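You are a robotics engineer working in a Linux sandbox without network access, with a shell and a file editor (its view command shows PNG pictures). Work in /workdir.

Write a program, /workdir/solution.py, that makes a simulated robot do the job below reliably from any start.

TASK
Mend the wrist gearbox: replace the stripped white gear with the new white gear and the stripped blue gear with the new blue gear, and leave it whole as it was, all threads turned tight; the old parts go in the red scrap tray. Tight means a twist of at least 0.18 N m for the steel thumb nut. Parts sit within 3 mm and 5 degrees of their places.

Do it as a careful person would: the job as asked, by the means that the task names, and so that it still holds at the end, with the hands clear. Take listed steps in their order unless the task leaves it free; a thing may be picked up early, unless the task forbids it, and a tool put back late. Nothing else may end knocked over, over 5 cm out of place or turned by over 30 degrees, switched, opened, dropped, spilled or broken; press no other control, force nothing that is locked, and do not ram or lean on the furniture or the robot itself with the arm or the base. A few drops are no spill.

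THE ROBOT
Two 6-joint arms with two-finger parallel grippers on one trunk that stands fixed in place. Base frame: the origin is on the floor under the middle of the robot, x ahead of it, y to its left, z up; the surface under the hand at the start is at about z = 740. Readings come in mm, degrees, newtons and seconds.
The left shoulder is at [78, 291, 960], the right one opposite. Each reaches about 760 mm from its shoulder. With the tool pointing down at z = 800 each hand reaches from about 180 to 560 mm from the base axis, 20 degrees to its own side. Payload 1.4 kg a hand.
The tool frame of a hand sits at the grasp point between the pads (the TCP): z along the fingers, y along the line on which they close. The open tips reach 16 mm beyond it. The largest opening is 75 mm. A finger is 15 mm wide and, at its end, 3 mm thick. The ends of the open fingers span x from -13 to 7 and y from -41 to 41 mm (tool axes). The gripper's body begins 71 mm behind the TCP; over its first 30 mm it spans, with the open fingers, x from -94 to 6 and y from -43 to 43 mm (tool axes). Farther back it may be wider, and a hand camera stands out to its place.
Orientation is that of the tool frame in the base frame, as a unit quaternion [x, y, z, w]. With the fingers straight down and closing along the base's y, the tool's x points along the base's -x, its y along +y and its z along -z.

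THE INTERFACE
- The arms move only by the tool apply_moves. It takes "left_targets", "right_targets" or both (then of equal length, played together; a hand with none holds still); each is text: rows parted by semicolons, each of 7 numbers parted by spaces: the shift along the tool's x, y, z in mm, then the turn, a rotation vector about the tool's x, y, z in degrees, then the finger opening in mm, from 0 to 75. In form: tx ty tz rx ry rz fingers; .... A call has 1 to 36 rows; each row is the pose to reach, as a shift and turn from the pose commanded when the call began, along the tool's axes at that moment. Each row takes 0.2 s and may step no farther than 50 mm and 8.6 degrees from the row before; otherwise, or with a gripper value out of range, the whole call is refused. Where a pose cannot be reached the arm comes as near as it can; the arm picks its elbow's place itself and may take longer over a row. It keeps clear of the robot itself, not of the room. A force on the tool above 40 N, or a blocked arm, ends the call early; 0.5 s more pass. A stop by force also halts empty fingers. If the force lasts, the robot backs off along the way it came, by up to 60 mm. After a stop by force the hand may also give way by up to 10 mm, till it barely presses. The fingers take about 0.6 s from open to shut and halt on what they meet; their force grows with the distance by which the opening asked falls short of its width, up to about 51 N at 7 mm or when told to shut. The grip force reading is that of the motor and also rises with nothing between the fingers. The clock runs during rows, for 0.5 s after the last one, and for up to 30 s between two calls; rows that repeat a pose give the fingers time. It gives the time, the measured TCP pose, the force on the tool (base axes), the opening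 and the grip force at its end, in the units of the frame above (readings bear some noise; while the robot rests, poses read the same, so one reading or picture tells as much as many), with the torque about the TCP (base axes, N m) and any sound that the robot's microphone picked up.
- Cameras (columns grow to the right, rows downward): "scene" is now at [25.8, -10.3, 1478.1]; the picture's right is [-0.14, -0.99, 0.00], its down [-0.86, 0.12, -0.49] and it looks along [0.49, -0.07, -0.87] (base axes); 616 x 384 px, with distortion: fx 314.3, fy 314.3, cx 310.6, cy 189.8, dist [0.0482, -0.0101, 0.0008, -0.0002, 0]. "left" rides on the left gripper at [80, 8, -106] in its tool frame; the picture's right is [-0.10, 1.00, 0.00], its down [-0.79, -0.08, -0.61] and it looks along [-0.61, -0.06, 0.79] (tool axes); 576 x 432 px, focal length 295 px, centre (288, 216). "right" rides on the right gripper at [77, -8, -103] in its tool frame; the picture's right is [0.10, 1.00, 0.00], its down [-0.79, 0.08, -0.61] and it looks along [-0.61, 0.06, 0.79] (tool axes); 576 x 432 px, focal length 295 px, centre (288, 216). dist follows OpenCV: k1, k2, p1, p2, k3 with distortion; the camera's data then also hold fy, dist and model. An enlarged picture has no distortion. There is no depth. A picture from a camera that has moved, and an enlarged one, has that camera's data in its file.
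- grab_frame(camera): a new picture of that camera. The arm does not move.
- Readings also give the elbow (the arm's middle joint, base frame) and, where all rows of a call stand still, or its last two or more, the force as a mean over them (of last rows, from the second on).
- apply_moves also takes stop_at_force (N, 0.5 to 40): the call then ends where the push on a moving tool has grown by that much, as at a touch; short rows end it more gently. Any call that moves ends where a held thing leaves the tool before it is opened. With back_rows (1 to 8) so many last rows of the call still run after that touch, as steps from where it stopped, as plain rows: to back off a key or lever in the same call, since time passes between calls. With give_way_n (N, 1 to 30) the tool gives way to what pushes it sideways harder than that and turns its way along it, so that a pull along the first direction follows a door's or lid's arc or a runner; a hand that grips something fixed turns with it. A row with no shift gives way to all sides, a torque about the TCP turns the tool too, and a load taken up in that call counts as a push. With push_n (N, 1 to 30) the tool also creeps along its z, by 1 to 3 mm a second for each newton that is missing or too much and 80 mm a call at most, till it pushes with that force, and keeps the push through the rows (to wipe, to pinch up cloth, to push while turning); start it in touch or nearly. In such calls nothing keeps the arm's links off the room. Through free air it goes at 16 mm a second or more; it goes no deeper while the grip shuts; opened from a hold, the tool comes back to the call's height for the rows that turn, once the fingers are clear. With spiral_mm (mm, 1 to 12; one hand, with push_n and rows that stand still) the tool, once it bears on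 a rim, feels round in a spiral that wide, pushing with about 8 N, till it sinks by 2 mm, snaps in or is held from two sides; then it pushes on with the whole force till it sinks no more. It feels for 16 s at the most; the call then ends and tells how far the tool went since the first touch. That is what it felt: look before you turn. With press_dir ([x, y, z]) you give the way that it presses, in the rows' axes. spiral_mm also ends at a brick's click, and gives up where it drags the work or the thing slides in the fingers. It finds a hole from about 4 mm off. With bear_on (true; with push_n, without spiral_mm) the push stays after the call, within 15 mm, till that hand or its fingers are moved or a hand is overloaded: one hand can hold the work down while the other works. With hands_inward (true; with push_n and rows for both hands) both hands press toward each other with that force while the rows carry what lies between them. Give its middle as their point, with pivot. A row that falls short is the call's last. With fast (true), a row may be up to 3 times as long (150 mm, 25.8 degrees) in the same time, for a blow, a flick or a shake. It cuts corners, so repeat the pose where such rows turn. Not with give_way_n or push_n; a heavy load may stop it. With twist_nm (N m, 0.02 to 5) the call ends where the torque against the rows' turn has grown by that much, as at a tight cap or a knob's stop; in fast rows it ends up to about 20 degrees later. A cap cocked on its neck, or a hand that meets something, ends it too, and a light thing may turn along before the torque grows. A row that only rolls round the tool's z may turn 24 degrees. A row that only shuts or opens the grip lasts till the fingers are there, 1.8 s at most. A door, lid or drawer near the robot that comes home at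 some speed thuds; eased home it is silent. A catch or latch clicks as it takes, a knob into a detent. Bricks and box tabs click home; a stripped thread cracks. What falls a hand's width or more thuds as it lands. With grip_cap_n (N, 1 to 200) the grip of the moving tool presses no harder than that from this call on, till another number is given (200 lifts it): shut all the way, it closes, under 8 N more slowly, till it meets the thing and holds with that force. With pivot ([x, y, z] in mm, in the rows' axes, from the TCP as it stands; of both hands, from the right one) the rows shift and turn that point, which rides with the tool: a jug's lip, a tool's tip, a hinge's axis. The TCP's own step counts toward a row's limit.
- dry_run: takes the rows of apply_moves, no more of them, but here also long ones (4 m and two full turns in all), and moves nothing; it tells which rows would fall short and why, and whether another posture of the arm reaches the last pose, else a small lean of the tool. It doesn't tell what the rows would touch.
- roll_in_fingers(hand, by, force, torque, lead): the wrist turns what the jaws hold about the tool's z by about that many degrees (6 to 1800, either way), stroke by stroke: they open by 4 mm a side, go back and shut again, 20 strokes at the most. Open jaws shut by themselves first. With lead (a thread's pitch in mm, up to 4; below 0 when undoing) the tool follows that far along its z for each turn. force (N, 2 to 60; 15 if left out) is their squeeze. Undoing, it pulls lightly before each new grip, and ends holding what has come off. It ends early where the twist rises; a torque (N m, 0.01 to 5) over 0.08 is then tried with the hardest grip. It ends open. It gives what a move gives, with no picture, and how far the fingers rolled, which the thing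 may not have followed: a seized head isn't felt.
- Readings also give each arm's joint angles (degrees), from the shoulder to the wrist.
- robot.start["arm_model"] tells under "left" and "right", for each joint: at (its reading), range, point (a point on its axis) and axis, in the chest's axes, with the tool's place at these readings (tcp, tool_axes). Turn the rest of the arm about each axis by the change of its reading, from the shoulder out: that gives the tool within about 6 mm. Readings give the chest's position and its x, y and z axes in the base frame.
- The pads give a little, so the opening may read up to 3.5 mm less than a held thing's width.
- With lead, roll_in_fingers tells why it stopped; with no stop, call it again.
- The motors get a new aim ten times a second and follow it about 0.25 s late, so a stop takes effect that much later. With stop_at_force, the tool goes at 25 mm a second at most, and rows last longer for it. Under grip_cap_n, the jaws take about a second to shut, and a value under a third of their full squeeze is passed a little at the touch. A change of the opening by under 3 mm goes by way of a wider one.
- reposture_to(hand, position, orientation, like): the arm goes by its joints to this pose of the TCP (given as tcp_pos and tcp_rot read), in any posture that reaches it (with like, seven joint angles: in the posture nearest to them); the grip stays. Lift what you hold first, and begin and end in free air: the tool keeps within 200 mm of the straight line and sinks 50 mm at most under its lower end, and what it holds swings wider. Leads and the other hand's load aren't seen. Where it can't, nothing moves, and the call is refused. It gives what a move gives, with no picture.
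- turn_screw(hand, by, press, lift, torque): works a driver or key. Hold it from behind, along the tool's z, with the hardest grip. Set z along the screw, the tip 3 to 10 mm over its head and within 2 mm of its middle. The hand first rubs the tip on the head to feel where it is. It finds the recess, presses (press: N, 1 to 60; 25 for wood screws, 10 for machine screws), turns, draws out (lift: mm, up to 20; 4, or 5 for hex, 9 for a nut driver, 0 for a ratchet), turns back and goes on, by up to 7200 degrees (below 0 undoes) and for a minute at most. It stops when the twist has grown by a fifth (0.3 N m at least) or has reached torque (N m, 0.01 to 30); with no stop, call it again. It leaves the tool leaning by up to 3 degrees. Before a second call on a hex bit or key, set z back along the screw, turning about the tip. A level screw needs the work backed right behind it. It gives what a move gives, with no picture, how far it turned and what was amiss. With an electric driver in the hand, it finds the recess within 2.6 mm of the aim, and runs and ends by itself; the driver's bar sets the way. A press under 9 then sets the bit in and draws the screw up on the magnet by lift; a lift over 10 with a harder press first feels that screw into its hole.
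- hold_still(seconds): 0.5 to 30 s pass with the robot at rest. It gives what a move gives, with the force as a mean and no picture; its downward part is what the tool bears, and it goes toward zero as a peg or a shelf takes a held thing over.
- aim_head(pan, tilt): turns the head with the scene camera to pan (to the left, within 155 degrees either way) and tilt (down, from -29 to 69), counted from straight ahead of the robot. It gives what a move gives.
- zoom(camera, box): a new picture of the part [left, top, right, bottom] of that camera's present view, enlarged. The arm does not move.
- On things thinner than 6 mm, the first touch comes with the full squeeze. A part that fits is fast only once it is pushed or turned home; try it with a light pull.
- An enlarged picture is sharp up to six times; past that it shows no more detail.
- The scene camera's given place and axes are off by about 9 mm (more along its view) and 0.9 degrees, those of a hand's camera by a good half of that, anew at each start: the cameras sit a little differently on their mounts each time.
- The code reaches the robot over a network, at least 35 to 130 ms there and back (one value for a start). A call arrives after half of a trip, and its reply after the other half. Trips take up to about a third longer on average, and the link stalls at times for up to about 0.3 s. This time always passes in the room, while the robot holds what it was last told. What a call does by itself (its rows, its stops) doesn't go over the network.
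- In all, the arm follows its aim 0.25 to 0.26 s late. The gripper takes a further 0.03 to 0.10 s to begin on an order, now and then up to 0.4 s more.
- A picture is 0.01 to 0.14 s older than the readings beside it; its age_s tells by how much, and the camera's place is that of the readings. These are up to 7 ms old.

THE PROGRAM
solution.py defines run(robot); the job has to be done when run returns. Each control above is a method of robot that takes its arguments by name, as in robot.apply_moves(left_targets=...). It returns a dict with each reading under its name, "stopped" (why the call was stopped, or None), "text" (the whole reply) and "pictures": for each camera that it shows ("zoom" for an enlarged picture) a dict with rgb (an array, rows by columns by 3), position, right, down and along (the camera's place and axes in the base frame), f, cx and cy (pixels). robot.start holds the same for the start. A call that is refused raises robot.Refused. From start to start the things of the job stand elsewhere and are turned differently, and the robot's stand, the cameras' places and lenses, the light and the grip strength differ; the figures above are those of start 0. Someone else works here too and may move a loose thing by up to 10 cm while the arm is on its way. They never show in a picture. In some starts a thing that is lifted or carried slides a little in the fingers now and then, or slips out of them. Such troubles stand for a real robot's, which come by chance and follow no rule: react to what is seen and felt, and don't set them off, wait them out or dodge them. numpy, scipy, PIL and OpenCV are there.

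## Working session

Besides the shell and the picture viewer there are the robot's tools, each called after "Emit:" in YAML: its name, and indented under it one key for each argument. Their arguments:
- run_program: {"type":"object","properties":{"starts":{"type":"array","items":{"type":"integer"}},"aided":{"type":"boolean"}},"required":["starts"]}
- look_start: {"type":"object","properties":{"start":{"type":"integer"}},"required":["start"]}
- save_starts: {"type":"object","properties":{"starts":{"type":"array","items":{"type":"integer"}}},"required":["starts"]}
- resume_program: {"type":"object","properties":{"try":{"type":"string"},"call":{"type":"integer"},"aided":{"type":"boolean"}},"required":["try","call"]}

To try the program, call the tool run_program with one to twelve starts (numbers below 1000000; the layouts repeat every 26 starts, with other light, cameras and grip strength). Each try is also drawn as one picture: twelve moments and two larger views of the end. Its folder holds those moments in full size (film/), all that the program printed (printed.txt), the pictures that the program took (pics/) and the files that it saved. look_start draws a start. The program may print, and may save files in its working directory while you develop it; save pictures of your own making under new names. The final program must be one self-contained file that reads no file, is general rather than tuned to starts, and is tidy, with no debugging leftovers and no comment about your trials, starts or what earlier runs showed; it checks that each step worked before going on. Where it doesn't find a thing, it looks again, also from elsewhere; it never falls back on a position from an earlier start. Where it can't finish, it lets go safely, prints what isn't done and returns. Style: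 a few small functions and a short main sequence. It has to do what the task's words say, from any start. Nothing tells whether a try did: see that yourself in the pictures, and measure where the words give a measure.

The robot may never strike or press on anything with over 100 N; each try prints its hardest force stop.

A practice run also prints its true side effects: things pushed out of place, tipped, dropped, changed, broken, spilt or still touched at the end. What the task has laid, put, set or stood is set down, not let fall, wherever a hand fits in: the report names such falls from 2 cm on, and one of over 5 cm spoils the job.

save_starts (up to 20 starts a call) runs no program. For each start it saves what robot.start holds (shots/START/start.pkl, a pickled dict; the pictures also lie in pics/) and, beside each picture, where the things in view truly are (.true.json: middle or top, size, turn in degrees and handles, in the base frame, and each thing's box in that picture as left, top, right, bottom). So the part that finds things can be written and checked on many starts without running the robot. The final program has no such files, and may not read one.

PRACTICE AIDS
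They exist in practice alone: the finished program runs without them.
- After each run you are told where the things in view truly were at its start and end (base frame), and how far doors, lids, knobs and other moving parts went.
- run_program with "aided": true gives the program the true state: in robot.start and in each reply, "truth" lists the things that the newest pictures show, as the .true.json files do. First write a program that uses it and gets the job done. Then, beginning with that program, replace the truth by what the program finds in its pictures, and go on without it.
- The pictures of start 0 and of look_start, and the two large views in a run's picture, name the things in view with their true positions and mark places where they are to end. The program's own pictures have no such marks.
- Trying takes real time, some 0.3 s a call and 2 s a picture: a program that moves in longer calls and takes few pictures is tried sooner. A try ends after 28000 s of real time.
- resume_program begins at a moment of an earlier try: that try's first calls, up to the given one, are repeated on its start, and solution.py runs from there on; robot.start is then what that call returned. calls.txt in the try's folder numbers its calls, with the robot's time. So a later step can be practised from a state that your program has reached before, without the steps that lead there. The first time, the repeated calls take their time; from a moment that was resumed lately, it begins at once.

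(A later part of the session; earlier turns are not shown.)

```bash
                       0.5, 0.5, 0.5, 0.13, 0.05, 0.05, 0.1, 0.12, 0.15])

    def __init__(self, robot, name, side):
        self.robot, self.name, self.side, self.reply = robot, name, side, robot.start
        self.chain = Chain(robot.start['arm_model'][name], robot.start['chest position'])
        self.camera = Camera(robot, name, self)
        self.mount = frame((79.5, 7.6 * side, -105.3), [[-0.0965 * side, 0.9953, 0],
                           [-0.787, -0.0765 * side, -0.612], [-0.609, -0.059 * side, 0.791]])
        self.errors, self.doubt = np.zeros(len(self.ERRORS)), np.diag(self.ERRORS ** 2)
        self.command, self.in_step, self.opening = self.read_pose(), False, 75
        self.last_look, self.parked = self.angles(), False
        self.part, self.grasp = None, None      # what it holds, and its pose in that part's frame

    def get(self, reading):
        return np.array(self.reply[f'{self.name}_{reading}'])

    def angles(self):
        return self.get('joint angles')[Chain.JOINTS]

    def read_pose(self):
        return pose(self.get('tcp_pos'), Rotation.from_quat(self.get('tcp_rot')).as_rotvec(degrees=True))

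    def effect(self, angles):
        """How far each of the errors moves the tool."""
        T, J = self.chain.forward(angles)
        rigid = np.eye(6)
        rigid[:3, 3:] = np.radians(np.cross(np.eye(3), T[:3, 3] - (450, 0, TABLE + 60))).T
        return np.hstack([J, rigid, np.zeros((6, 3)), J[:, 1:4] * -J[2, 1:4] / 5.2, J])

    def pose(self, errors=None):
        offset = self.effect(self.angles()) @ (self.errors if errors is None else errors)
        return nudge(self.read_pose(), offset[:3], offset[3:])

    def camera_pose(self, errors=None):
        errors = self.errors if errors is None else errors
        return self.pose(errors) @ self.mount @ pose(turn=errors[12:15])

    def finger_hulls(self):
        pieces = FINGER[[0, 1, 2, 5, 6]] + [0, 0, 1], FINGER[[2, 3, 4, 6, 7, 8]]
        pieces = [np.vstack([piece + [0, y, 0] for y in (-0.7, 1)]) for piece in pieces]
        hulls = [hull for piece in pieces for hull in fingers(self.get('opening'), piece)]
        return [apply(self.pose(), hull) for hull in hulls + [BODY[BODY[:, 0] < 10]]]

    def command_for(self, target):
        command, angles = target, self.angles()
        for _ in range(2):
            angles, _ = self.chain.solve(command, angles)
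            offset = -self.effect(angles) @ self.errors
            command = nudge(target, offset[:3], offset[3:])
        return command

    def reaches(self, target):
        angles, reached = self.chain.solve(target, self.chain.rest, margin=6)
        return reached and angles[2] > 25

    def play(self, commands, openings, **options):
        """Run through commands. Returns whether one of the stops asked for has ended it."""
        rows = [' '.join(f'{value:.2f}' for value in (*twist(inv(self.command) @ command), opening))
                for command, opening in zip(commands, openings)]
        self.reply = self.robot.apply_moves(**{f'{self.name}_targets': ';'.join(rows)}, **options)
        self.command, self.opening, self.parked = commands[-1], openings[-1], False
        stopped = self.reply['stopped']
        if stopped or 'push_n' in options:
            self.command, self.in_step = self.read_pose(), False
        if self.part:
            part, part.pose = self.part, None
            if self.get('opening') < part.width - 5:
                self.part, part.where = None, 'table'
                raise Mishap(f'the {part.name} slipped out of the fingers')
            part.pose = self.pose() @ inv(self.grasp)
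        if stopped and not options:
            raise Mishap(f'the {self.name} arm was stopped: {stopped}')
        return bool(stopped)

    def glide(self, command, opening=None, step=30, rest=0, **options):
        way = gap(command, self.command)
        n = int(np.ceil(max(1, norm(way[:3]) / step, norm(way[3:]) / 8)))
        n = min(n, 36 - rest)
        commands = [nudge(self.command, *np.split(way * min(1, k / n), 2)) for k in range(1, n + rest + 1)]
        return self.play(commands, [self.opening if opening is None else opening] * len(commands), **options)

    def move(self, target, **options):
        return self.glide(self.command_for(target), **options)

    def rise(self, height, **options):
        return self.glide(nudge(self.command, height * UP), **options)

    def grip(self, opening):
        self.glide(self.command, opening)

    def turn(self, point, angle, **options):
        """Turn about the upright through a point."""
        pivot = apply(self.command @ inv(self.pose()), point)
        whole = [pose(pivot, a * UP) @ pose(-pivot) @ self.command
                 for a in np.linspace(0, angle, 2 + int(abs(angle) / 7))[1:]]
        return self.play(whole + whole[-1:], [self.opening] * (len(whole) + 1), **options)

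    def repose(self, command, angles):
        self.reply = self.robot.reposture_to(
            hand=self.name, position=command[:3, 3].tolist(), like=np.insert(angles, 2, 0).tolist(),
            orientation=Rotation.from_matrix(command[:3, :3]).as_quat().tolist())
        self.command, self.in_step = command, True

    def resync(self):
        """After a stop it is not known exactly what is commanded; command it afresh."""
        if not self.in_step:
            self.repose(self.read_pose(), self.angles())

    def travel(self, target, opening=None):
        """Go up, across, and down to a target."""
        lift = TRAVEL - apply(self.pose(), 16 * UP)[2]
        if lift > 10:
            self.rise(lift)
        self.resync()
        drop = TRAVEL - apply(target, 16 * UP)[2]
        if drop > 10:
            self.move(nudge(target, drop * UP), opening=opening, step=40)
        self.move(target, opening=opening, rest=1)

    def park(self):
        """Stand aside, out of the other arm's way and out of the head's view."""
        if not self.parked:
            tool = self.pose()
            self.travel(pose((240, 470 * self.side, TRAVEL + 60), (15 * self.side - heading(-tool[:3, 0])) * UP)
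                        @ pose(-tool[:3, 3]) @ tool)
            self.parked = True

    def find_mount(self):
        """Find where the camera sits, from the outline of the fingers."""
        outline = np.vstack([line(FINGER[a], FINGER[b], 1.5) for a, b in ((0, 1), (1, 2), (2, 3), (5, 6), (6, 7))]
                            + [line(FINGER[0] + [0, 0.2, 0], FINGER[0] + [0, 1, 0], 0.2)])
        view = self.camera.zoom(self.pose()[:3, 3], 50)
        view.clear[3:-3, 3:-3] = 1
        tool, score, _ = fit([view], np.vstack(fingers(self.get('opening'), outline)), self.pose(),
                             [5, 5, 5, 0.4, 0.4, 0.4])
        if score < 0.6:
            raise Mishap(f'the {self.name} camera does not make out its fingers')
        self.mount = inv(tool) @ self.pose() @ self.mount

    def correct(self, views, outline, place):
        """Update the errors (a Kalman step) from views of an outline that is known to be at place."""
        keep = np.r_[np.ones(18), np.exp(-np.abs(self.angles() - self.last_look) / 0.3 - 0.3)]
        self.errors, self.last_look = self.errors * keep, self.angles()
        self.doubt = self.doubt * np.outer(keep, keep) + np.diag(self.ERRORS ** 2 * (1 - keep ** 2))
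        H = np.transpose([twist(inv(place) @ views[0].camera @ inv(self.camera_pose(self.errors + 0.1 * e)) @ place)
                          for e in np.eye(len(self.errors))]) / 0.1
        expected = H @ self.doubt @ H.T + np.diag([0.2, 0.2, 0.2, 0.06, 0.06, 0.06]) ** 2
        seen, score, noise = fit(views, outline, place, 2 * expected)
        if score < 0.45:
            raise Mishap(f'the {self.name} camera does not make out the gearbox')
        gain = self.doubt @ H.T @ inv(expected + 4 * noise)
        self.errors = self.errors + gain @ twist(inv(place) @ seen)
        self.doubt = self.doubt - gain @ H @ self.doubt


# ------------------------------------------------------------------ the bench

class Bench:
    """What is known of the things, and how to see and reach them."""

    def __init__(self, robot):
        self.robot, self.head = robot, Camera(robot, 'scene')
        self.hands = [Hand(robot, 'left', 1), Hand(robot, 'right', -1)]
        self.box, self.tray, self.bar = casing(), scrap_tray(), bearing_bar()
        self.nuts = [thumb_nut('left thumb nut', 88), thumb_nut('right thumb nut', -88)]
        self.brass = gear('brass gear', (-0.1, -0.4, -1.2), (-31.5, 59), 12, 8, 9.5)
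        self.old_blue = gear('stripped blue gear', (-0.9, -0.6, -0.2), (0, 50), 6.6, 17, 18.5)
        self.old_white = gear('stripped white gear', (-0.2, -0.2, -0.2), (31.5, 41), 6.6, 17, 23)
        self.new_blue = gear('new blue gear', (-0.9, -0.4, 0.2), (0, 50), 6.6, 17, 18.5)
        self.new_white = gear('new white gear', (0.15, 0.2, 0.3), (31.5, 41), 6.6, 17, 23)
        self.new_blue.where = self.new_white.where = 'table'
        self.parts = [*self.nuts, self.bar, self.brass, self.old_blue, self.old_white, self.new_white, self.new_blue]
        self.survey = self.room = None

    def known(self, but=None):
        return [thing for thing in (self.box, self.tray, *self.parts) if thing.pose is not None and thing is not but]

    def outline(self, thing, place, eye):
        """What an eye sees of a thing at place, in the thing's frame. The gearbox includes its parts."""
        shapes = [(thing, place)]
        if thing is self.box:
            shapes += [(part, place @ (part.seat if part.pose is None else inv(thing.pose) @ part.pose))
                       for part in self.parts if part.where == 'gearbox']
        rows = [moved(T, shape.outline(apply(inv(T), eye))) for shape, T in shapes]
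        rows = np.vstack([edges if shape is thing or not shape.round else
                          edges[norm(edges[:, :2] - T[:2, 3], axis=1) < 20] for (shape, T), edges in zip(shapes, rows)])
        for shape, T in {**{other: other.pose for other in self.known()}, **dict(shapes)}.items():
            rows = rows[~shape.hides(rows[:, :3], eye, T)]
        return moved(inv(place), rows)

    def see(self, camera, thing, guess, doubt):
        """A thing's pose from a close look near a guess, and how well it fits there."""
        size = norm(thing.top[:, :2], axis=1).max()
        view = camera.zoom(apply(guess, thing.height / 2 * UP), 1.3 * size + 2.5 * doubt[0] + 15)
        outline = self.outline(thing, guess, view.eye)
        if view.trace(moved(guess, outline))[0].sum() < 25:
            return guess, 0
        return fit([view], outline, guess, doubt)[:2]

    def vantages(self):
        """Cameras with a survey of the bench: the head's, then those of the hands."""
        for hand in self.hands:
            hand.park()
        for pan in (0, 15):
            self.robot.aim_head(pan=pan, tilt=55)
            self.head.wide()
            yield self.head, Survey([self.head.zoom(np.array([490, y, TABLE]), 400) for y in (-290, 270)])
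        for hand in self.hands:
            for point, yaw in (((420, 330), -60), ((330, 150), 10)):
                hand.travel(aim((point[0], point[1] * hand.side, TRAVEL + 40), yaw * hand.side, 10))
                yield hand.camera, Survey([hand.camera.wide()])
            hand.park()

    def spot(self, camera, survey, thing):
        """Look closely at the likely spots in a survey; whether the thing is at one of them."""
        eye = camera.pose()[:3, 3]
        for guess in survey.spots(thing):
            if any(norm(other.pose[:3, 3] - guess[:3, 3]) < 20 for other in self.known(but=thing)):
                continue
            guess = guess if guess[0, 0] > 0 else guess @ spin(180)
            place, score = self.see(camera, thing, guess, [3, 3, 8, 1, 1, 3.6 if thing.round else 1.5])
            if score > 0.4:
                origin = eye + (place[:3, 3] - eye) * (TABLE - eye[2]) / (place[2, 3] - eye[2])
                thing.pose = pose(origin, heading(place[:3, 0]) * UP)
                return True
        return False

    def find(self, *things):
        """Search the bench for things."""
        for thing in things:
            thing.pose = None
        for camera, survey in self.vantages():
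            for thing in things:
                if thing.pose is None and self.spot(camera, survey, thing) and thing is self.box:
                    for part in self.parts:
                        part.pose = thing.pose @ part.seat if part.where == 'gearbox' else part.pose
            if camera is self.head:
                self.survey = survey
            missing = [thing.name for thing in things if thing.pose is None]
            if not missing:
                held = [hand.part for hand in self.hands]
                self.room = self.survey.room([thing for thing in self.known() if thing not in held])
                return
        raise Stuck('cannot find the ' + ' or the '.join(missing))

    def orient(self, hand, point):
        """Correct a hand's idea of its pose by a look at the gearbox near a point."""
        views = [hand.camera.wide(), hand.camera.zoom((point + apply(self.box.pose, 60 * UP)) / 2, 85)]
        hand.correct(views, self.outline(self.box, self.box.pose, views[0].eye), self.box.pose)

    def use(self, hand):
        for other in self.hands:
            if other is not hand:
                other.park()

    def awkwardness(self, hand, part, place, tool):
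        """The cost of working with the tool so on a part at place; None where it has no room."""
        ribs = np.vstack([line(FINGER[a], FINGER[b], 8)[:, :3] for a, b in ((1, 2), (2, 3), (3, 4), (5, 6), (6, 7), (7, 8))])
        points = apply(tool, np.vstack([BODY, *fingers(part.opening, np.vstack([FINGER, ribs]))]))
        others = self.known(but=part)
        clutter = self.survey.read(self.room, points) + 0.3 * (points[:, 2] - TABLE)
        room = np.min([other.distance(points) for other in others] + [clutter], axis=0)
        room[:len(BODY)] = np.minimum(room[:len(BODY)] - 5, points[:len(BODY), 2] - TABLE)
        if room.min() < 1:
            return None
        eye, top = apply(tool, hand.mount[:3, 3]) + 45 * UP, apply(place, part.top[::4, :3])
        hidden = np.any([other.hides(top, eye, other.pose) for other in others], axis=0).mean()
        facing = wrap(heading(-tool[:3, 0]) - 0.7 * heading(place[:3, 3] - hand.chain.points[0]))
        tight = (20 - room[:len(BODY)].min()).clip(0) + 2 * (10 - room.min()).clip(0)
        return 0.15 * abs(facing) + tight + 40 * hidden

    def stance(self, hand, part, place, grasp):
        """The best pose of the tool for a grasp on a part at place, after its cost."""
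        radial, options = heading(place[:3, 3] - hand.chain.points[0]), []
        for angle in range(0, 360, 15) if part.round else (0,):
            tool = place @ spin(angle) @ grasp
            if abs(wrap(heading(-tool[:3, 0]) - radial)) < 100:
                options.append((self.awkwardness(hand, part, place, tool), tool))
        for cost, tool in sorted((option for option in options if option[0] is not None), key=lambda o: o[0]):
            if hand.reaches(tool) and hand.reaches(nudge(tool, (TRAVEL + 16 - tool[2, 3]) * UP)):
                return cost, tool
        return np.inf, None

    def plan_pick(self, part, goal):
        """The hand and the pose to take a part with, if possible such that it also reaches the goal."""
        plans = []
        for hand in self.hands:
            for yaw in (0,) if part.round else (-90, 90):
                for tilt in (22, 28, 34, 40, 46, 52, 57):
                    grasp = aim((part.grip_z + 5.5 * np.sin(np.radians(tilt))) * UP, yaw, tilt)
                    cost = tilt + 6 * hand.parked
                    if all(cost < plan[0] for plan in plans):
                        pick, tool = self.stance(hand, part, part.pose, grasp)
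                        if tool is not None and goal is not None:
                            cost += min(self.stance(hand, part, goal, grasp)[0] + 2 * max(0, tilt - 30), 80)
                        plans.append((cost + pick, hand, tool))
        _, hand, tool = min(plans, key=lambda plan: plan[0])
        if tool is None:
            raise Stuck(f'no hand can take the {part.name}')
        return hand, tool

    def free_places(self, part):
        """Places on the bare table for a part, the handiest first."""
        box = self.box.pose
        handy = apply(box, (-110, 0, 0)) * [1, 0.5, 1]
        points = np.array([(x, y, TABLE) for x in range(310, 450, 15) for y in range(-360, 361, 20)])
        for point in points[np.argsort(norm(points - handy, axis=1))]:
            place = nudge(box, point - box[:3, 3])
            rim = apply(place, part.top[::3, :3] * [1, 1, 0])
            if min(self.survey.read(self.room, rim).min(), *(t.distance(rim).min() for t in self.known(but=part))) > 30:
                yield place

    def goal(self, part, where):
        """The pose that a part is to have in the gearbox or in the tray; None for the table."""
        if where == 'gearbox':
            return self.box.pose @ part.seat @ pose(THREAD * (part in self.nuts) * UP)
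        if where == 'tray':
            slots = [self.tray.pose @ pose((0, y, 4)) for y in (-30, 30)]
            inside = [other for other in self.known(but=part) if getattr(other, 'where', None) == 'tray']
            return max(slots, key=lambda slot: min([norm(slot[:3, 3] - other.pose[:3, 3]) for other in inside],
                                                   default=-abs(slot[1, 3])))
        return None


# ------------------------------------------------------------------ handling

def prepare(bench):
    """Find the things, and let each hand learn its errors in front of the gearbox."""
    bench.find(bench.box, bench.tray, bench.new_white, bench.new_blue)
    middle = apply(bench.box.pose, 60 * UP)
    for hand in sorted(bench.hands, key=lambda hand: hand.side * middle[1]):
        bench.use(hand)
        radial, looks = heading(middle - hand.chain.points[0]), 0
        for yaw, back in ((radial / 2, 80), (radial + 35, 50), (radial - 35, 50), (radial, 110), (0, 50), (0, 90)):
            tools = [aim(apply(pose(middle, yaw * UP), (-back, 0, 85)), yaw, tilt) for tilt in (22, 30, 38, 46)]
            try:
                hand.travel(next(filter(hand.reaches, tools), tools[-1]), opening=50)
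                if not looks:
                    hand.find_mount()
                bench.orient(hand, middle)
                looks += 1
            except Mishap as mishap:
                print(mishap)
            if looks == 3:
                break
        else:
            raise Stuck(f'the {hand.name} hand cannot find its bearings')


def lower(hand, tool, force=8):
    """Feel the way down to a pose; whether the tool has come there."""
    for _ in range(3):
        if not hand.move(tool, step=5, stop_at_force=force) or gap(hand.pose(), tool)[2] < 2:
            return True
    return False


def take(hand, part):
    """Shut the fingers on a part and check that they have it."""
    hand.grip(0)
    if abs(hand.get('opening') - part.width) > 3:
        hand.grip(part.opening)
        raise Mishap(f'the fingers missed the {part.name}')


def draw_off(bench, hand, part):
    """Lift a part off its pin."""
    top = bench.box.pose[2, 3] + part.entry
    for _ in range(4):
        if not hand.rise(top + 8 - part.pose[2, 3], step=5, stop_at_force=20):
            return
    raise Mishap(f'the {part.name} does not come off')


def pick(bench, part, where):
    """Take a part from where it is, with a hand that suits where it is to go."""
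    if part.pose is None:
        bench.find(part)
    hand, tool = bench.plan_pick(part, bench.goal(part, where))
    bench.use(hand)
    grasp = inv(part.pose) @ tool
    if part.where == 'gearbox':
        hand.travel(nudge(tool, (TABLE + 135 - tool[2, 3]) * UP), opening=part.opening)
        bench.orient(hand, part.pose[:3, 3])
    else:
        hand.travel(nudge(tool, 45 * UP), opening=part.opening + 10)
        seen, score = bench.see(hand.camera, part, part.pose, [9, 9, 4, 1.5, 1.5, 3.6 if part.round else 2])
        if score < 0.45:
            part.pose = None
            raise Mishap(f'the {part.name} is not where it was')
        part.pose = pose(seen[:3, 3], heading((part.pose if part.round else seen)[:3, 0]) * UP)
        tool = part.pose @ grasp
        hand.move(nudge(tool, 30 * UP), opening=part.opening)
    source, part.pose = part.pose, part.pose if part.where == 'gearbox' else None
    if not lower(hand, tool) and gap(hand.pose(), tool)[2] > 5:
        raise Mishap(f'the fingers do not get down to the {part.name}')
    take(hand, part)
    hand.part, hand.grasp, part.pose = part, inv(source) @ hand.pose(), source
    if part.where == 'gearbox':
        draw_off(bench, hand, part)
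    part.where = 'hand'
    return hand


def check_grasp(bench, hand):
    """See how the part sits in the fingers."""
    part = hand.part
    for doubt in ([2, 2, 2, 1.5, 1.5, 3.6 if part.round else 1], [4, 4, 5, 6, 6, 3.6]):
        seen, score = bench.see(hand.camera, part, part.pose, doubt)
        if score > 0.45:
            hand.grasp, part.pose = inv(seen) @ hand.pose(), seen
            return
    raise Mishap(f'the {part.name} has shifted in the fingers')


def release(hand, where):
    part, hand.part = hand.part, None
    part.where = where
    hand.grip(part.opening)
    hand.rise(45, step=15, rest=1)


def set_down(bench, hand, place, where):
    """Stand the held part at place, by touch, and check that it stands there."""
    part = hand.part
    hand.travel(nudge(place @ hand.grasp, 45 * UP))
    check_grasp(bench, hand)
    for _ in range(3):
        touched = hand.move(nudge(place @ hand.grasp, -10 * UP), step=4, stop_at_force=7)
        if part.pose[2, 3] < place[2, 3] + 4:
            break
    if not touched or part.pose[2, 3] > place[2, 3] + 8:
        raise Mishap(f'the {part.name} does not come to stand')
    release(hand, where)
    seen, score = bench.see(hand.camera, part, part.pose, [3, 3, 3, 1.5, 1.5, 3.6 if part.round else 2])
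    part.pose = pose((*seen[:2, 3], place[2, 3]), heading(seen[:3, 0]) * UP) if score > 0.35 else None


def lay_aside(bench, hand):
    """Set the held part down on a free piece of table."""
    for place in bench.free_places(hand.part):
        cost, tool = bench.stance(hand, hand.part, place, hand.grasp)
        if cost < 25:
            return set_down(bench, hand, tool @ inv(hand.grasp), 'table')
    raise Stuck(f'there is no room to put the {hand.part.name} down')


def check_tray(bench, hand, tool):
    """See, from a little way back, that the tray is still there."""
    back = unit(tool[:3, 0] * [1, 1, 0])
    hand.travel(nudge(tool, 50 * back + 75 * UP))
    seen, score = bench.see(hand.camera, bench.tray, bench.tray.pose, [10, 10, 4, 1.5, 1.5, 3])
    place = pose((*seen[:2, 3], TABLE), heading(seen[:3, 0]) * UP) if score > 0.4 else None
    bench.tray.pose = place
    if place is None:
        raise Mishap('the tray is not where it was')


def line_up(hand, target):
    """Bring the held part to 3 mm over a target, correcting the arm's lag on the way down."""
    heights = (9, 6, 4, 3, 3, 3, 3)
    for height, lower_next in zip(heights, heights[1:]):
        miss = gap(nudge(target, height * UP), hand.part.pose)
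        if height == heights[-1] and norm(miss[:2]) < 0.5 and norm(miss[3:]) < 0.6:
            return
        way = gap(nudge(target, lower_next * UP) @ hand.grasp, hand.pose())
        hand.glide(nudge(hand.command, way[:3], way[3:]), rest=1)


def slide_on(bench, hand, seat):
    """Feel the held part down its pin: search at the pin's tip, turn where teeth meet."""
    part = hand.part
    entry = bench.box.pose[2, 3] + part.entry
    for attempt in range(10):
        hand.rise(seat[2, 3] - 4 - part.pose[2, 3], step=3, stop_at_force=8)
        if part.pose[2, 3] < seat[2, 3] + 1.5:
            return
        if part.pose[2, 3] > entry - 3 and attempt:
            if attempt > 3:
                break
            hand.glide(hand.command, rest=2, push_n=8, spiral_mm=4, press_dir=(-hand.pose()[2, :3]).tolist())
        elif part.pose[2, 3] < seat[2, 3] + 10 and part.round:
            hand.turn(seat[:3, 3], 3, stop_at_force=20)
    if part.pose[2, 3] > entry - 3:
        hand.rise(15, stop_at_force=20)
        raise Mishap(f'the {part.name} does not find its pin')


def install(bench, hand, tool):
    """Put the held part onto its pin in the gearbox, and check that it has gone home."""
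    part = hand.part
    seat = tool @ inv(hand.grasp)
    over = nudge(seat, (bench.box.pose[2, 3] + part.entry - seat[2, 3]) * UP)
    aside = np.zeros(3) if part.round else -50 * bench.box.pose[:3, 0]
    hand.travel(nudge(over, aside + 18 * UP) @ hand.grasp)
    check_grasp(bench, hand)
    bench.orient(hand, seat[:3, 3])
    if part.round:
        over = over @ spin(wrap(heading(part.pose[:3, 0]) - heading(over[:3, 0])))
    if not hand.reaches(over @ hand.grasp):
        return lay_aside(bench, hand)
    hand.move(nudge(over, 9 * UP) @ hand.grasp, step=15, rest=1)
    line_up(hand, over)
    slide_on(bench, hand, seat)
    release(hand, 'gearbox')
    seen, score = bench.see(hand.camera, part, part.pose, [1.5, 1.5, 3, 0.7, 0.7, 3.6 if part.round else 0.7])
    height = seen[2, 3] - seat[2, 3]
    part.pose = nudge(bench.goal(part, 'gearbox'), height * UP if height > 2.5 else 0)
    if score < 0.35 or height > 2.5:
        raise Mishap(f'the {part.name} has not gone home')


def put(bench, hand, where):
    """Put the held part where it is to go or, if this hand cannot, down for the other one."""
    part = hand.part
    if where == 'tray' and bench.tray.pose is None:
        bench.find(bench.tray)
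    tool = None if where == 'table' else bench.stance(hand, part, bench.goal(part, where), hand.grasp)[1]
    if tool is None:
        lay_aside(bench, hand)
    elif where == 'gearbox':
        install(bench, hand, tool)
    else:
        check_tray(bench, hand, tool)
        place = tool @ inv(hand.grasp)
        set_down(bench, hand, nudge(place, bench.goal(part, where)[:3, 3] - place[:3, 3]), where)


def bring(bench, part, where):
    """Move a part to the 'table', the 'tray' or the 'gearbox', trying again after mishaps."""
    for _ in range(8):
        try:
            hand = next((hand for hand in bench.hands if hand.part is part), None) or pick(bench, part, where)
            put(bench, hand, where)
            if part.where == where and part.pose is not None:
                return
        except Mishap as mishap:
            print(mishap)
    raise Stuck(f'the {part.name} cannot be brought to the {where}')


# ------------------------------------------------------------------ nuts

class Wrench:
    """A hand at a nut on its stud, turning it in strokes about the stud."""
    STEP = 14

    def __init__(self, bench, nut):
        self.bench, self.nut = bench, nut
        _, self.hand, self.tilt, self.yaws = min(self.plans(), key=lambda plan: plan[0])
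        if len(self.yaws) < 4:
            raise Stuck(f'no hand can turn the {nut.name}')
        self.sweep = self.STEP * (len(self.yaws) - 1)

    def plans(self):
        """For each hand and tilt: a cost, and the run of headings that it can sweep."""
        for hand in self.bench.hands:
            radial = heading(self.nut.pose[:3, 3] - hand.chain.points[0])
            for tilt in (22, 28, 34):
                usable = [yaw for yaw in radial + self.STEP * np.arange(-4, 5) if hand.reaches(self.tool(yaw, tilt))
                          and self.bench.awkwardness(hand, self.nut, self.nut.pose, self.tool(yaw, tilt)) is not None]
                run = max(np.split(usable, np.flatnonzero(np.diff(usable) > 1.5 * self.STEP) + 1), key=len)
                yield tilt + 3 * hand.parked - 4 * len(run), hand, tilt, run

    def tool(self, yaw, tilt):
        return aim(apply(self.nut.pose, 6.5 * UP), yaw, tilt)

    def approach(self, way):
        """Put the open fingers round the nut, ready for a stroke: way is 1 to undo, -1 to do up."""
        start = self.tool(self.yaws[::way][0], self.tilt)
        self.bench.use(self.hand)
        self.hand.travel(nudge(self.tool(np.median(self.yaws), self.tilt), 30 * UP), opening=self.nut.opening)
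        self.bench.orient(self.hand, self.nut.pose[:3, 3])
        self.hand.move(nudge(start, 15 * UP))
        if not lower(self.hand, start):
            raise Mishap(f'the fingers do not get down to the {self.nut.name}')
        take(self.hand, self.nut)
        self.hand.grip(self.nut.opening)
        self.hand.resync()

    def stroke(self, way, fineness=1):
        """The commands of one stroke, with the nut followed along its thread."""
        seat, commands = self.bench.box.pose @ self.nut.seat, []
        yaws = np.linspace(*self.yaws[::way][[0, -1]], fineness * (len(self.yaws) - 1) + 1)
        for yaw in yaws:
            commands.append(self.hand.command_for(self.tool(yaw, self.tilt)))
            height = self.nut.pose[2, 3] - seat[2, 3] + way * self.sweep / len(yaws) / 360
            self.nut.pose = nudge(seat, np.clip(height, 0, THREAD) * UP)
        return commands

    def spin(self, way, turns):
        """Quick strokes for about so many turns; the fingers end open at the start of a stroke."""
        for _ in range(int(turns * 360 / self.sweep)):
            commands = self.stroke(way)
            ahead, back = commands + commands[-1:], commands[::-1][:2] + commands[::-1][2:-1:2] + commands[:1]
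            if self.hand.play(ahead + back[:1] + back[1:], [0] * len(ahead) + [self.nut.opening] * len(back), fast=True):
                raise Mishap(f'the hand was stopped at the {self.nut.name}')

    def go_back(self, way):
        self.hand.grip(self.nut.opening)
        self.hand.resync()
        self.hand.move(self.tool(self.yaws[::way][0], self.tilt), step=10)

    def pull_off(self):
        """Try the nut with a light pull; if it comes, the hand keeps it."""
        take(self.hand, self.nut)
        start = self.hand.pose()
        self.hand.rise(9, step=3, stop_at_force=10)
        if gap(self.hand.pose(), start)[2] < 4 or self.hand.get('opening') < self.nut.width - 5:
            return False
        self.hand.part, self.hand.grasp, self.nut.where = self.nut, inv(self.nut.pose) @ start, 'hand'
        return True

    def tighten(self):
        """One slow stroke that ends at a twist; whether the nut then bears the full twist."""
        take(self.hand, self.nut)
        commands = self.stroke(-1, fineness=2)[1:]
        if not self.hand.play(commands, [0] * len(commands), twist_nm=0.22):
            return False
        for _ in range(5):
            self.hand.turn(self.nut.pose[:3, 3], -4)
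            if self.hand.get('moment')[2] > TIGHT:
                return True
        return False


def unscrew(bench, nut):
    """Undo a nut till it comes off in the hand."""
    for _ in range(3):
        try:
            wrench = Wrench(bench, nut)
            wrench.approach(1)
            wrench.spin(1, THREAD + 0.6 - (nut.pose - bench.box.pose @ nut.seat)[2, 3])
            for _ in range(5):
                if wrench.pull_off():
                    return
                wrench.go_back(1)
                wrench.spin(1, 0.7)
        except Mishap as mishap:
            print(mishap)
    raise Stuck(f'the {nut.name} does not come off')


def screw_on(bench, nut):
    """Run a nut down its stud and tighten it."""
    for _ in range(3):
        try:
            wrench = Wrench(bench, nut)
            wrench.approach(-1)
            wrench.spin(-1, (nut.pose - bench.box.pose @ nut.seat)[2, 3] - 0.1)
            for _ in range(10):
                if wrench.tighten():
                    wrench.hand.grip(nut.opening)
                    wrench.hand.rise(45)
                    nut.pose = bench.box.pose @ nut.seat
                    return
                wrench.go_back(-1)
        except Mishap as mishap:
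            print(mishap)
    raise Stuck(f'the {nut.name} does not get tight')


# ------------------------------------------------------------------ the job

def steps(bench):
    """The job in the leaflet's order: what each step does, its function and its arguments."""
    yield 'find the things', prepare
    for nut in bench.nuts:
        yield f'unscrew the {nut.name}', unscrew, nut
        yield f'lay the {nut.name} aside', bring, nut, 'table'
    for part in (bench.bar, bench.brass):
        yield f'take the {part.name} off', bring, part, 'table'
    for part in (bench.old_blue, bench.old_white):
        yield f'scrap the {part.name}', bring, part, 'tray'
    for part in (bench.new_white, bench.new_blue, bench.brass, bench.bar):
        yield f'fit the {part.name}', bring, part, 'gearbox'
    for nut in bench.nuts:
        yield f'put the {nut.name} on', bring, nut, 'gearbox'
        yield f'tighten the {nut.name}', screw_on, nut


def withdraw(bench):
    """Put down whatever is held and take the hands clear."""
    for hand in sorted(bench.hands, key=lambda hand: hand.parked):
        try:
            if hand.part:
                lay_aside(bench, hand)
            hand.park()
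        except (Mishap, Stuck, bench.robot.Refused) as trouble:
            print(trouble)


def run(robot):
    bench = Bench(robot)
    to_do = list(steps(bench))
    try:
        while to_do:
            _, step, *arguments = to_do[0]
            step(bench, *arguments)
            to_do.pop(0)
        print('The gearbox is mended.')
    except (Mishap, Stuck, robot.Refused) as trouble:
        print(f'Stopped: {trouble}. Not done: ' + '; '.join(step[0] for step in to_do) + '.')
    withdraw(bench)
EOF
cat > dev/offsurvey.py <<'EOF'
import sys;sys.path.insert(0,'/workdir/dev')
from mend import *
from tile import tile
import pickle,glob,time
np.set_printoptions(precision=2,suppress=True,linewidth=200)
class R: start=pickle.load(open('/workdir/shots/0/start.pkl','rb'))
def cam(p): return frame(p['position'],[p[a] for a in('right','down','along')])
class Cam:
    def __init__(s,d): s.d=d
    def pose(s): return cam(s.d['wide'])
    def zoom(s,P,half):
        vs=[View(p,cam(p)) for p in list(s.d['near'].values())+s.d['tiles']]
        for v in vs:
            uv=v.project(P+np.array([[0,-1,0],[0,1,0],[.6,0,0],[-.6,0,0]])*half*.7)
            if v.shows(uv).all(): return v
        return vs[-2] if P[1]<0 else vs[-1]
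ims=[]
for f in sorted(glob.glob('runs/018_*/survey.pkl')):
    d=pickle.load(open(f,'rb'));b=Bench(R);S=Survey([View(p,cam(p)) for p in d['tiles']]);c=Cam(d)
    tr={t['name']:np.array(t['centre']) for t in d['truth'] if 'centre' in t}
    see=b.see;sc=[]
    def see2(*a): r=see(*a);sc.append(round(float(r[1]),2));return r
    b.see=see2;b.vantages=lambda:iter([(c,S)]);b.head=c;t0=time.time()
    try: b.find(b.box,b.tray,b.new_white,b.new_blue)
    except Stuck as e: print(e);continue
    out=f[9:16]+' %.1fs '%(time.time()-t0)+str(sc)
    im,_=S.map(8);tint=np.log(im+25)-np.log(cv2.medianBlur(im.astype(np.uint8),81)+25.)
    for t,n in((b.box,'bearing bar'),(b.tray,'red scrap tray'),(b.new_white,'white gear'),(b.new_blue,'blue gear')):
        out+=' | '+str(np.round(t.pose[:2,3]-tr[n][:2]))+('' if t.round else '%.1f'%heading(t.pose[:,0]))
        if t is not b.box: out+=str(np.median(S.read(tint,apply(t.pose,t.top[:,:3]*.7)),0))
    print(out)
    im=im.copy();im[b.room<0]*=[1,.3,1];ims.append(np.ascontiguousarray(im.astype(np.uint8).transpose(1,0,2)[::-1,::-1]))
tile(ims,'/tmp/a.png',3)
EOF
python3 dev/offsurvey.py
```

```text
start52 6.5s [0.75, 0.73, 0.78, 0.73] | [-1. -8.]-0.4 | [-4. -9.]-0.7[ 0.02 -0.22 -0.24] | [-1. -9.][0.18 0.24 0.3 ] | [-1. -8.][-0.82 -0.41  0.12]
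cannot find the gearbox
cannot find the gearbox
cannot find the gearbox
start62 7.7s [0.24, 0.23, 0.23, 0.25, 0.72, 0.71, 0.74, 0.66] | [-8. -3.]0.1 | [-9.  4.]0.8[ 0.02 -0.26 -0.26] | [-11.  -8.][0.2  0.23 0.29] | [-9. -7.][-0.85 -0.43  0.11]
start65 7.5s [0.74, 0.61, 0.74, 0.7] | [8. 6.]-0.2 | [ 1. 17.]-0.2[-0.   -0.45 -0.45] | [11.  5.][0.32 0.36 0.42] | [16.  4.][-1.   -0.47  0.12]
cannot find the gearbox
cannot find the gearbox
start71 5.9s [0.3, 0.29, 0.29, 0.72, 0.78, 0.73, 0.75] | [-5.  1.]0.2 | [-4. -3.]-0.7[ 0.   -0.38 -0.41] | [-7.  5.][0.25 0.28 0.35] | [-4.  1.][-0.89 -0.46  0.07]
cannot find the gearbox
start74 5.0s [0.75, 0.74, 0.82, 0.75] | [ 9. -1.]-0.0 | [ 8. -2.]-0.1[ 0.02 -0.24 -0.27] | [9. 0.][0.23 0.26 0.32] | [8. 2.][-0.95 -0.48  0.09]
start77 5.3s [0.7, 0.74, 0.81, 0.77] | [-3.  2.]-1.1 | [-13.   4.]-1.2[ 0.03 -0.25 -0.26] | [4. 3.][0.22 0.25 0.31] | [-4.  4.][-0.65 -0.32  0.16]
```

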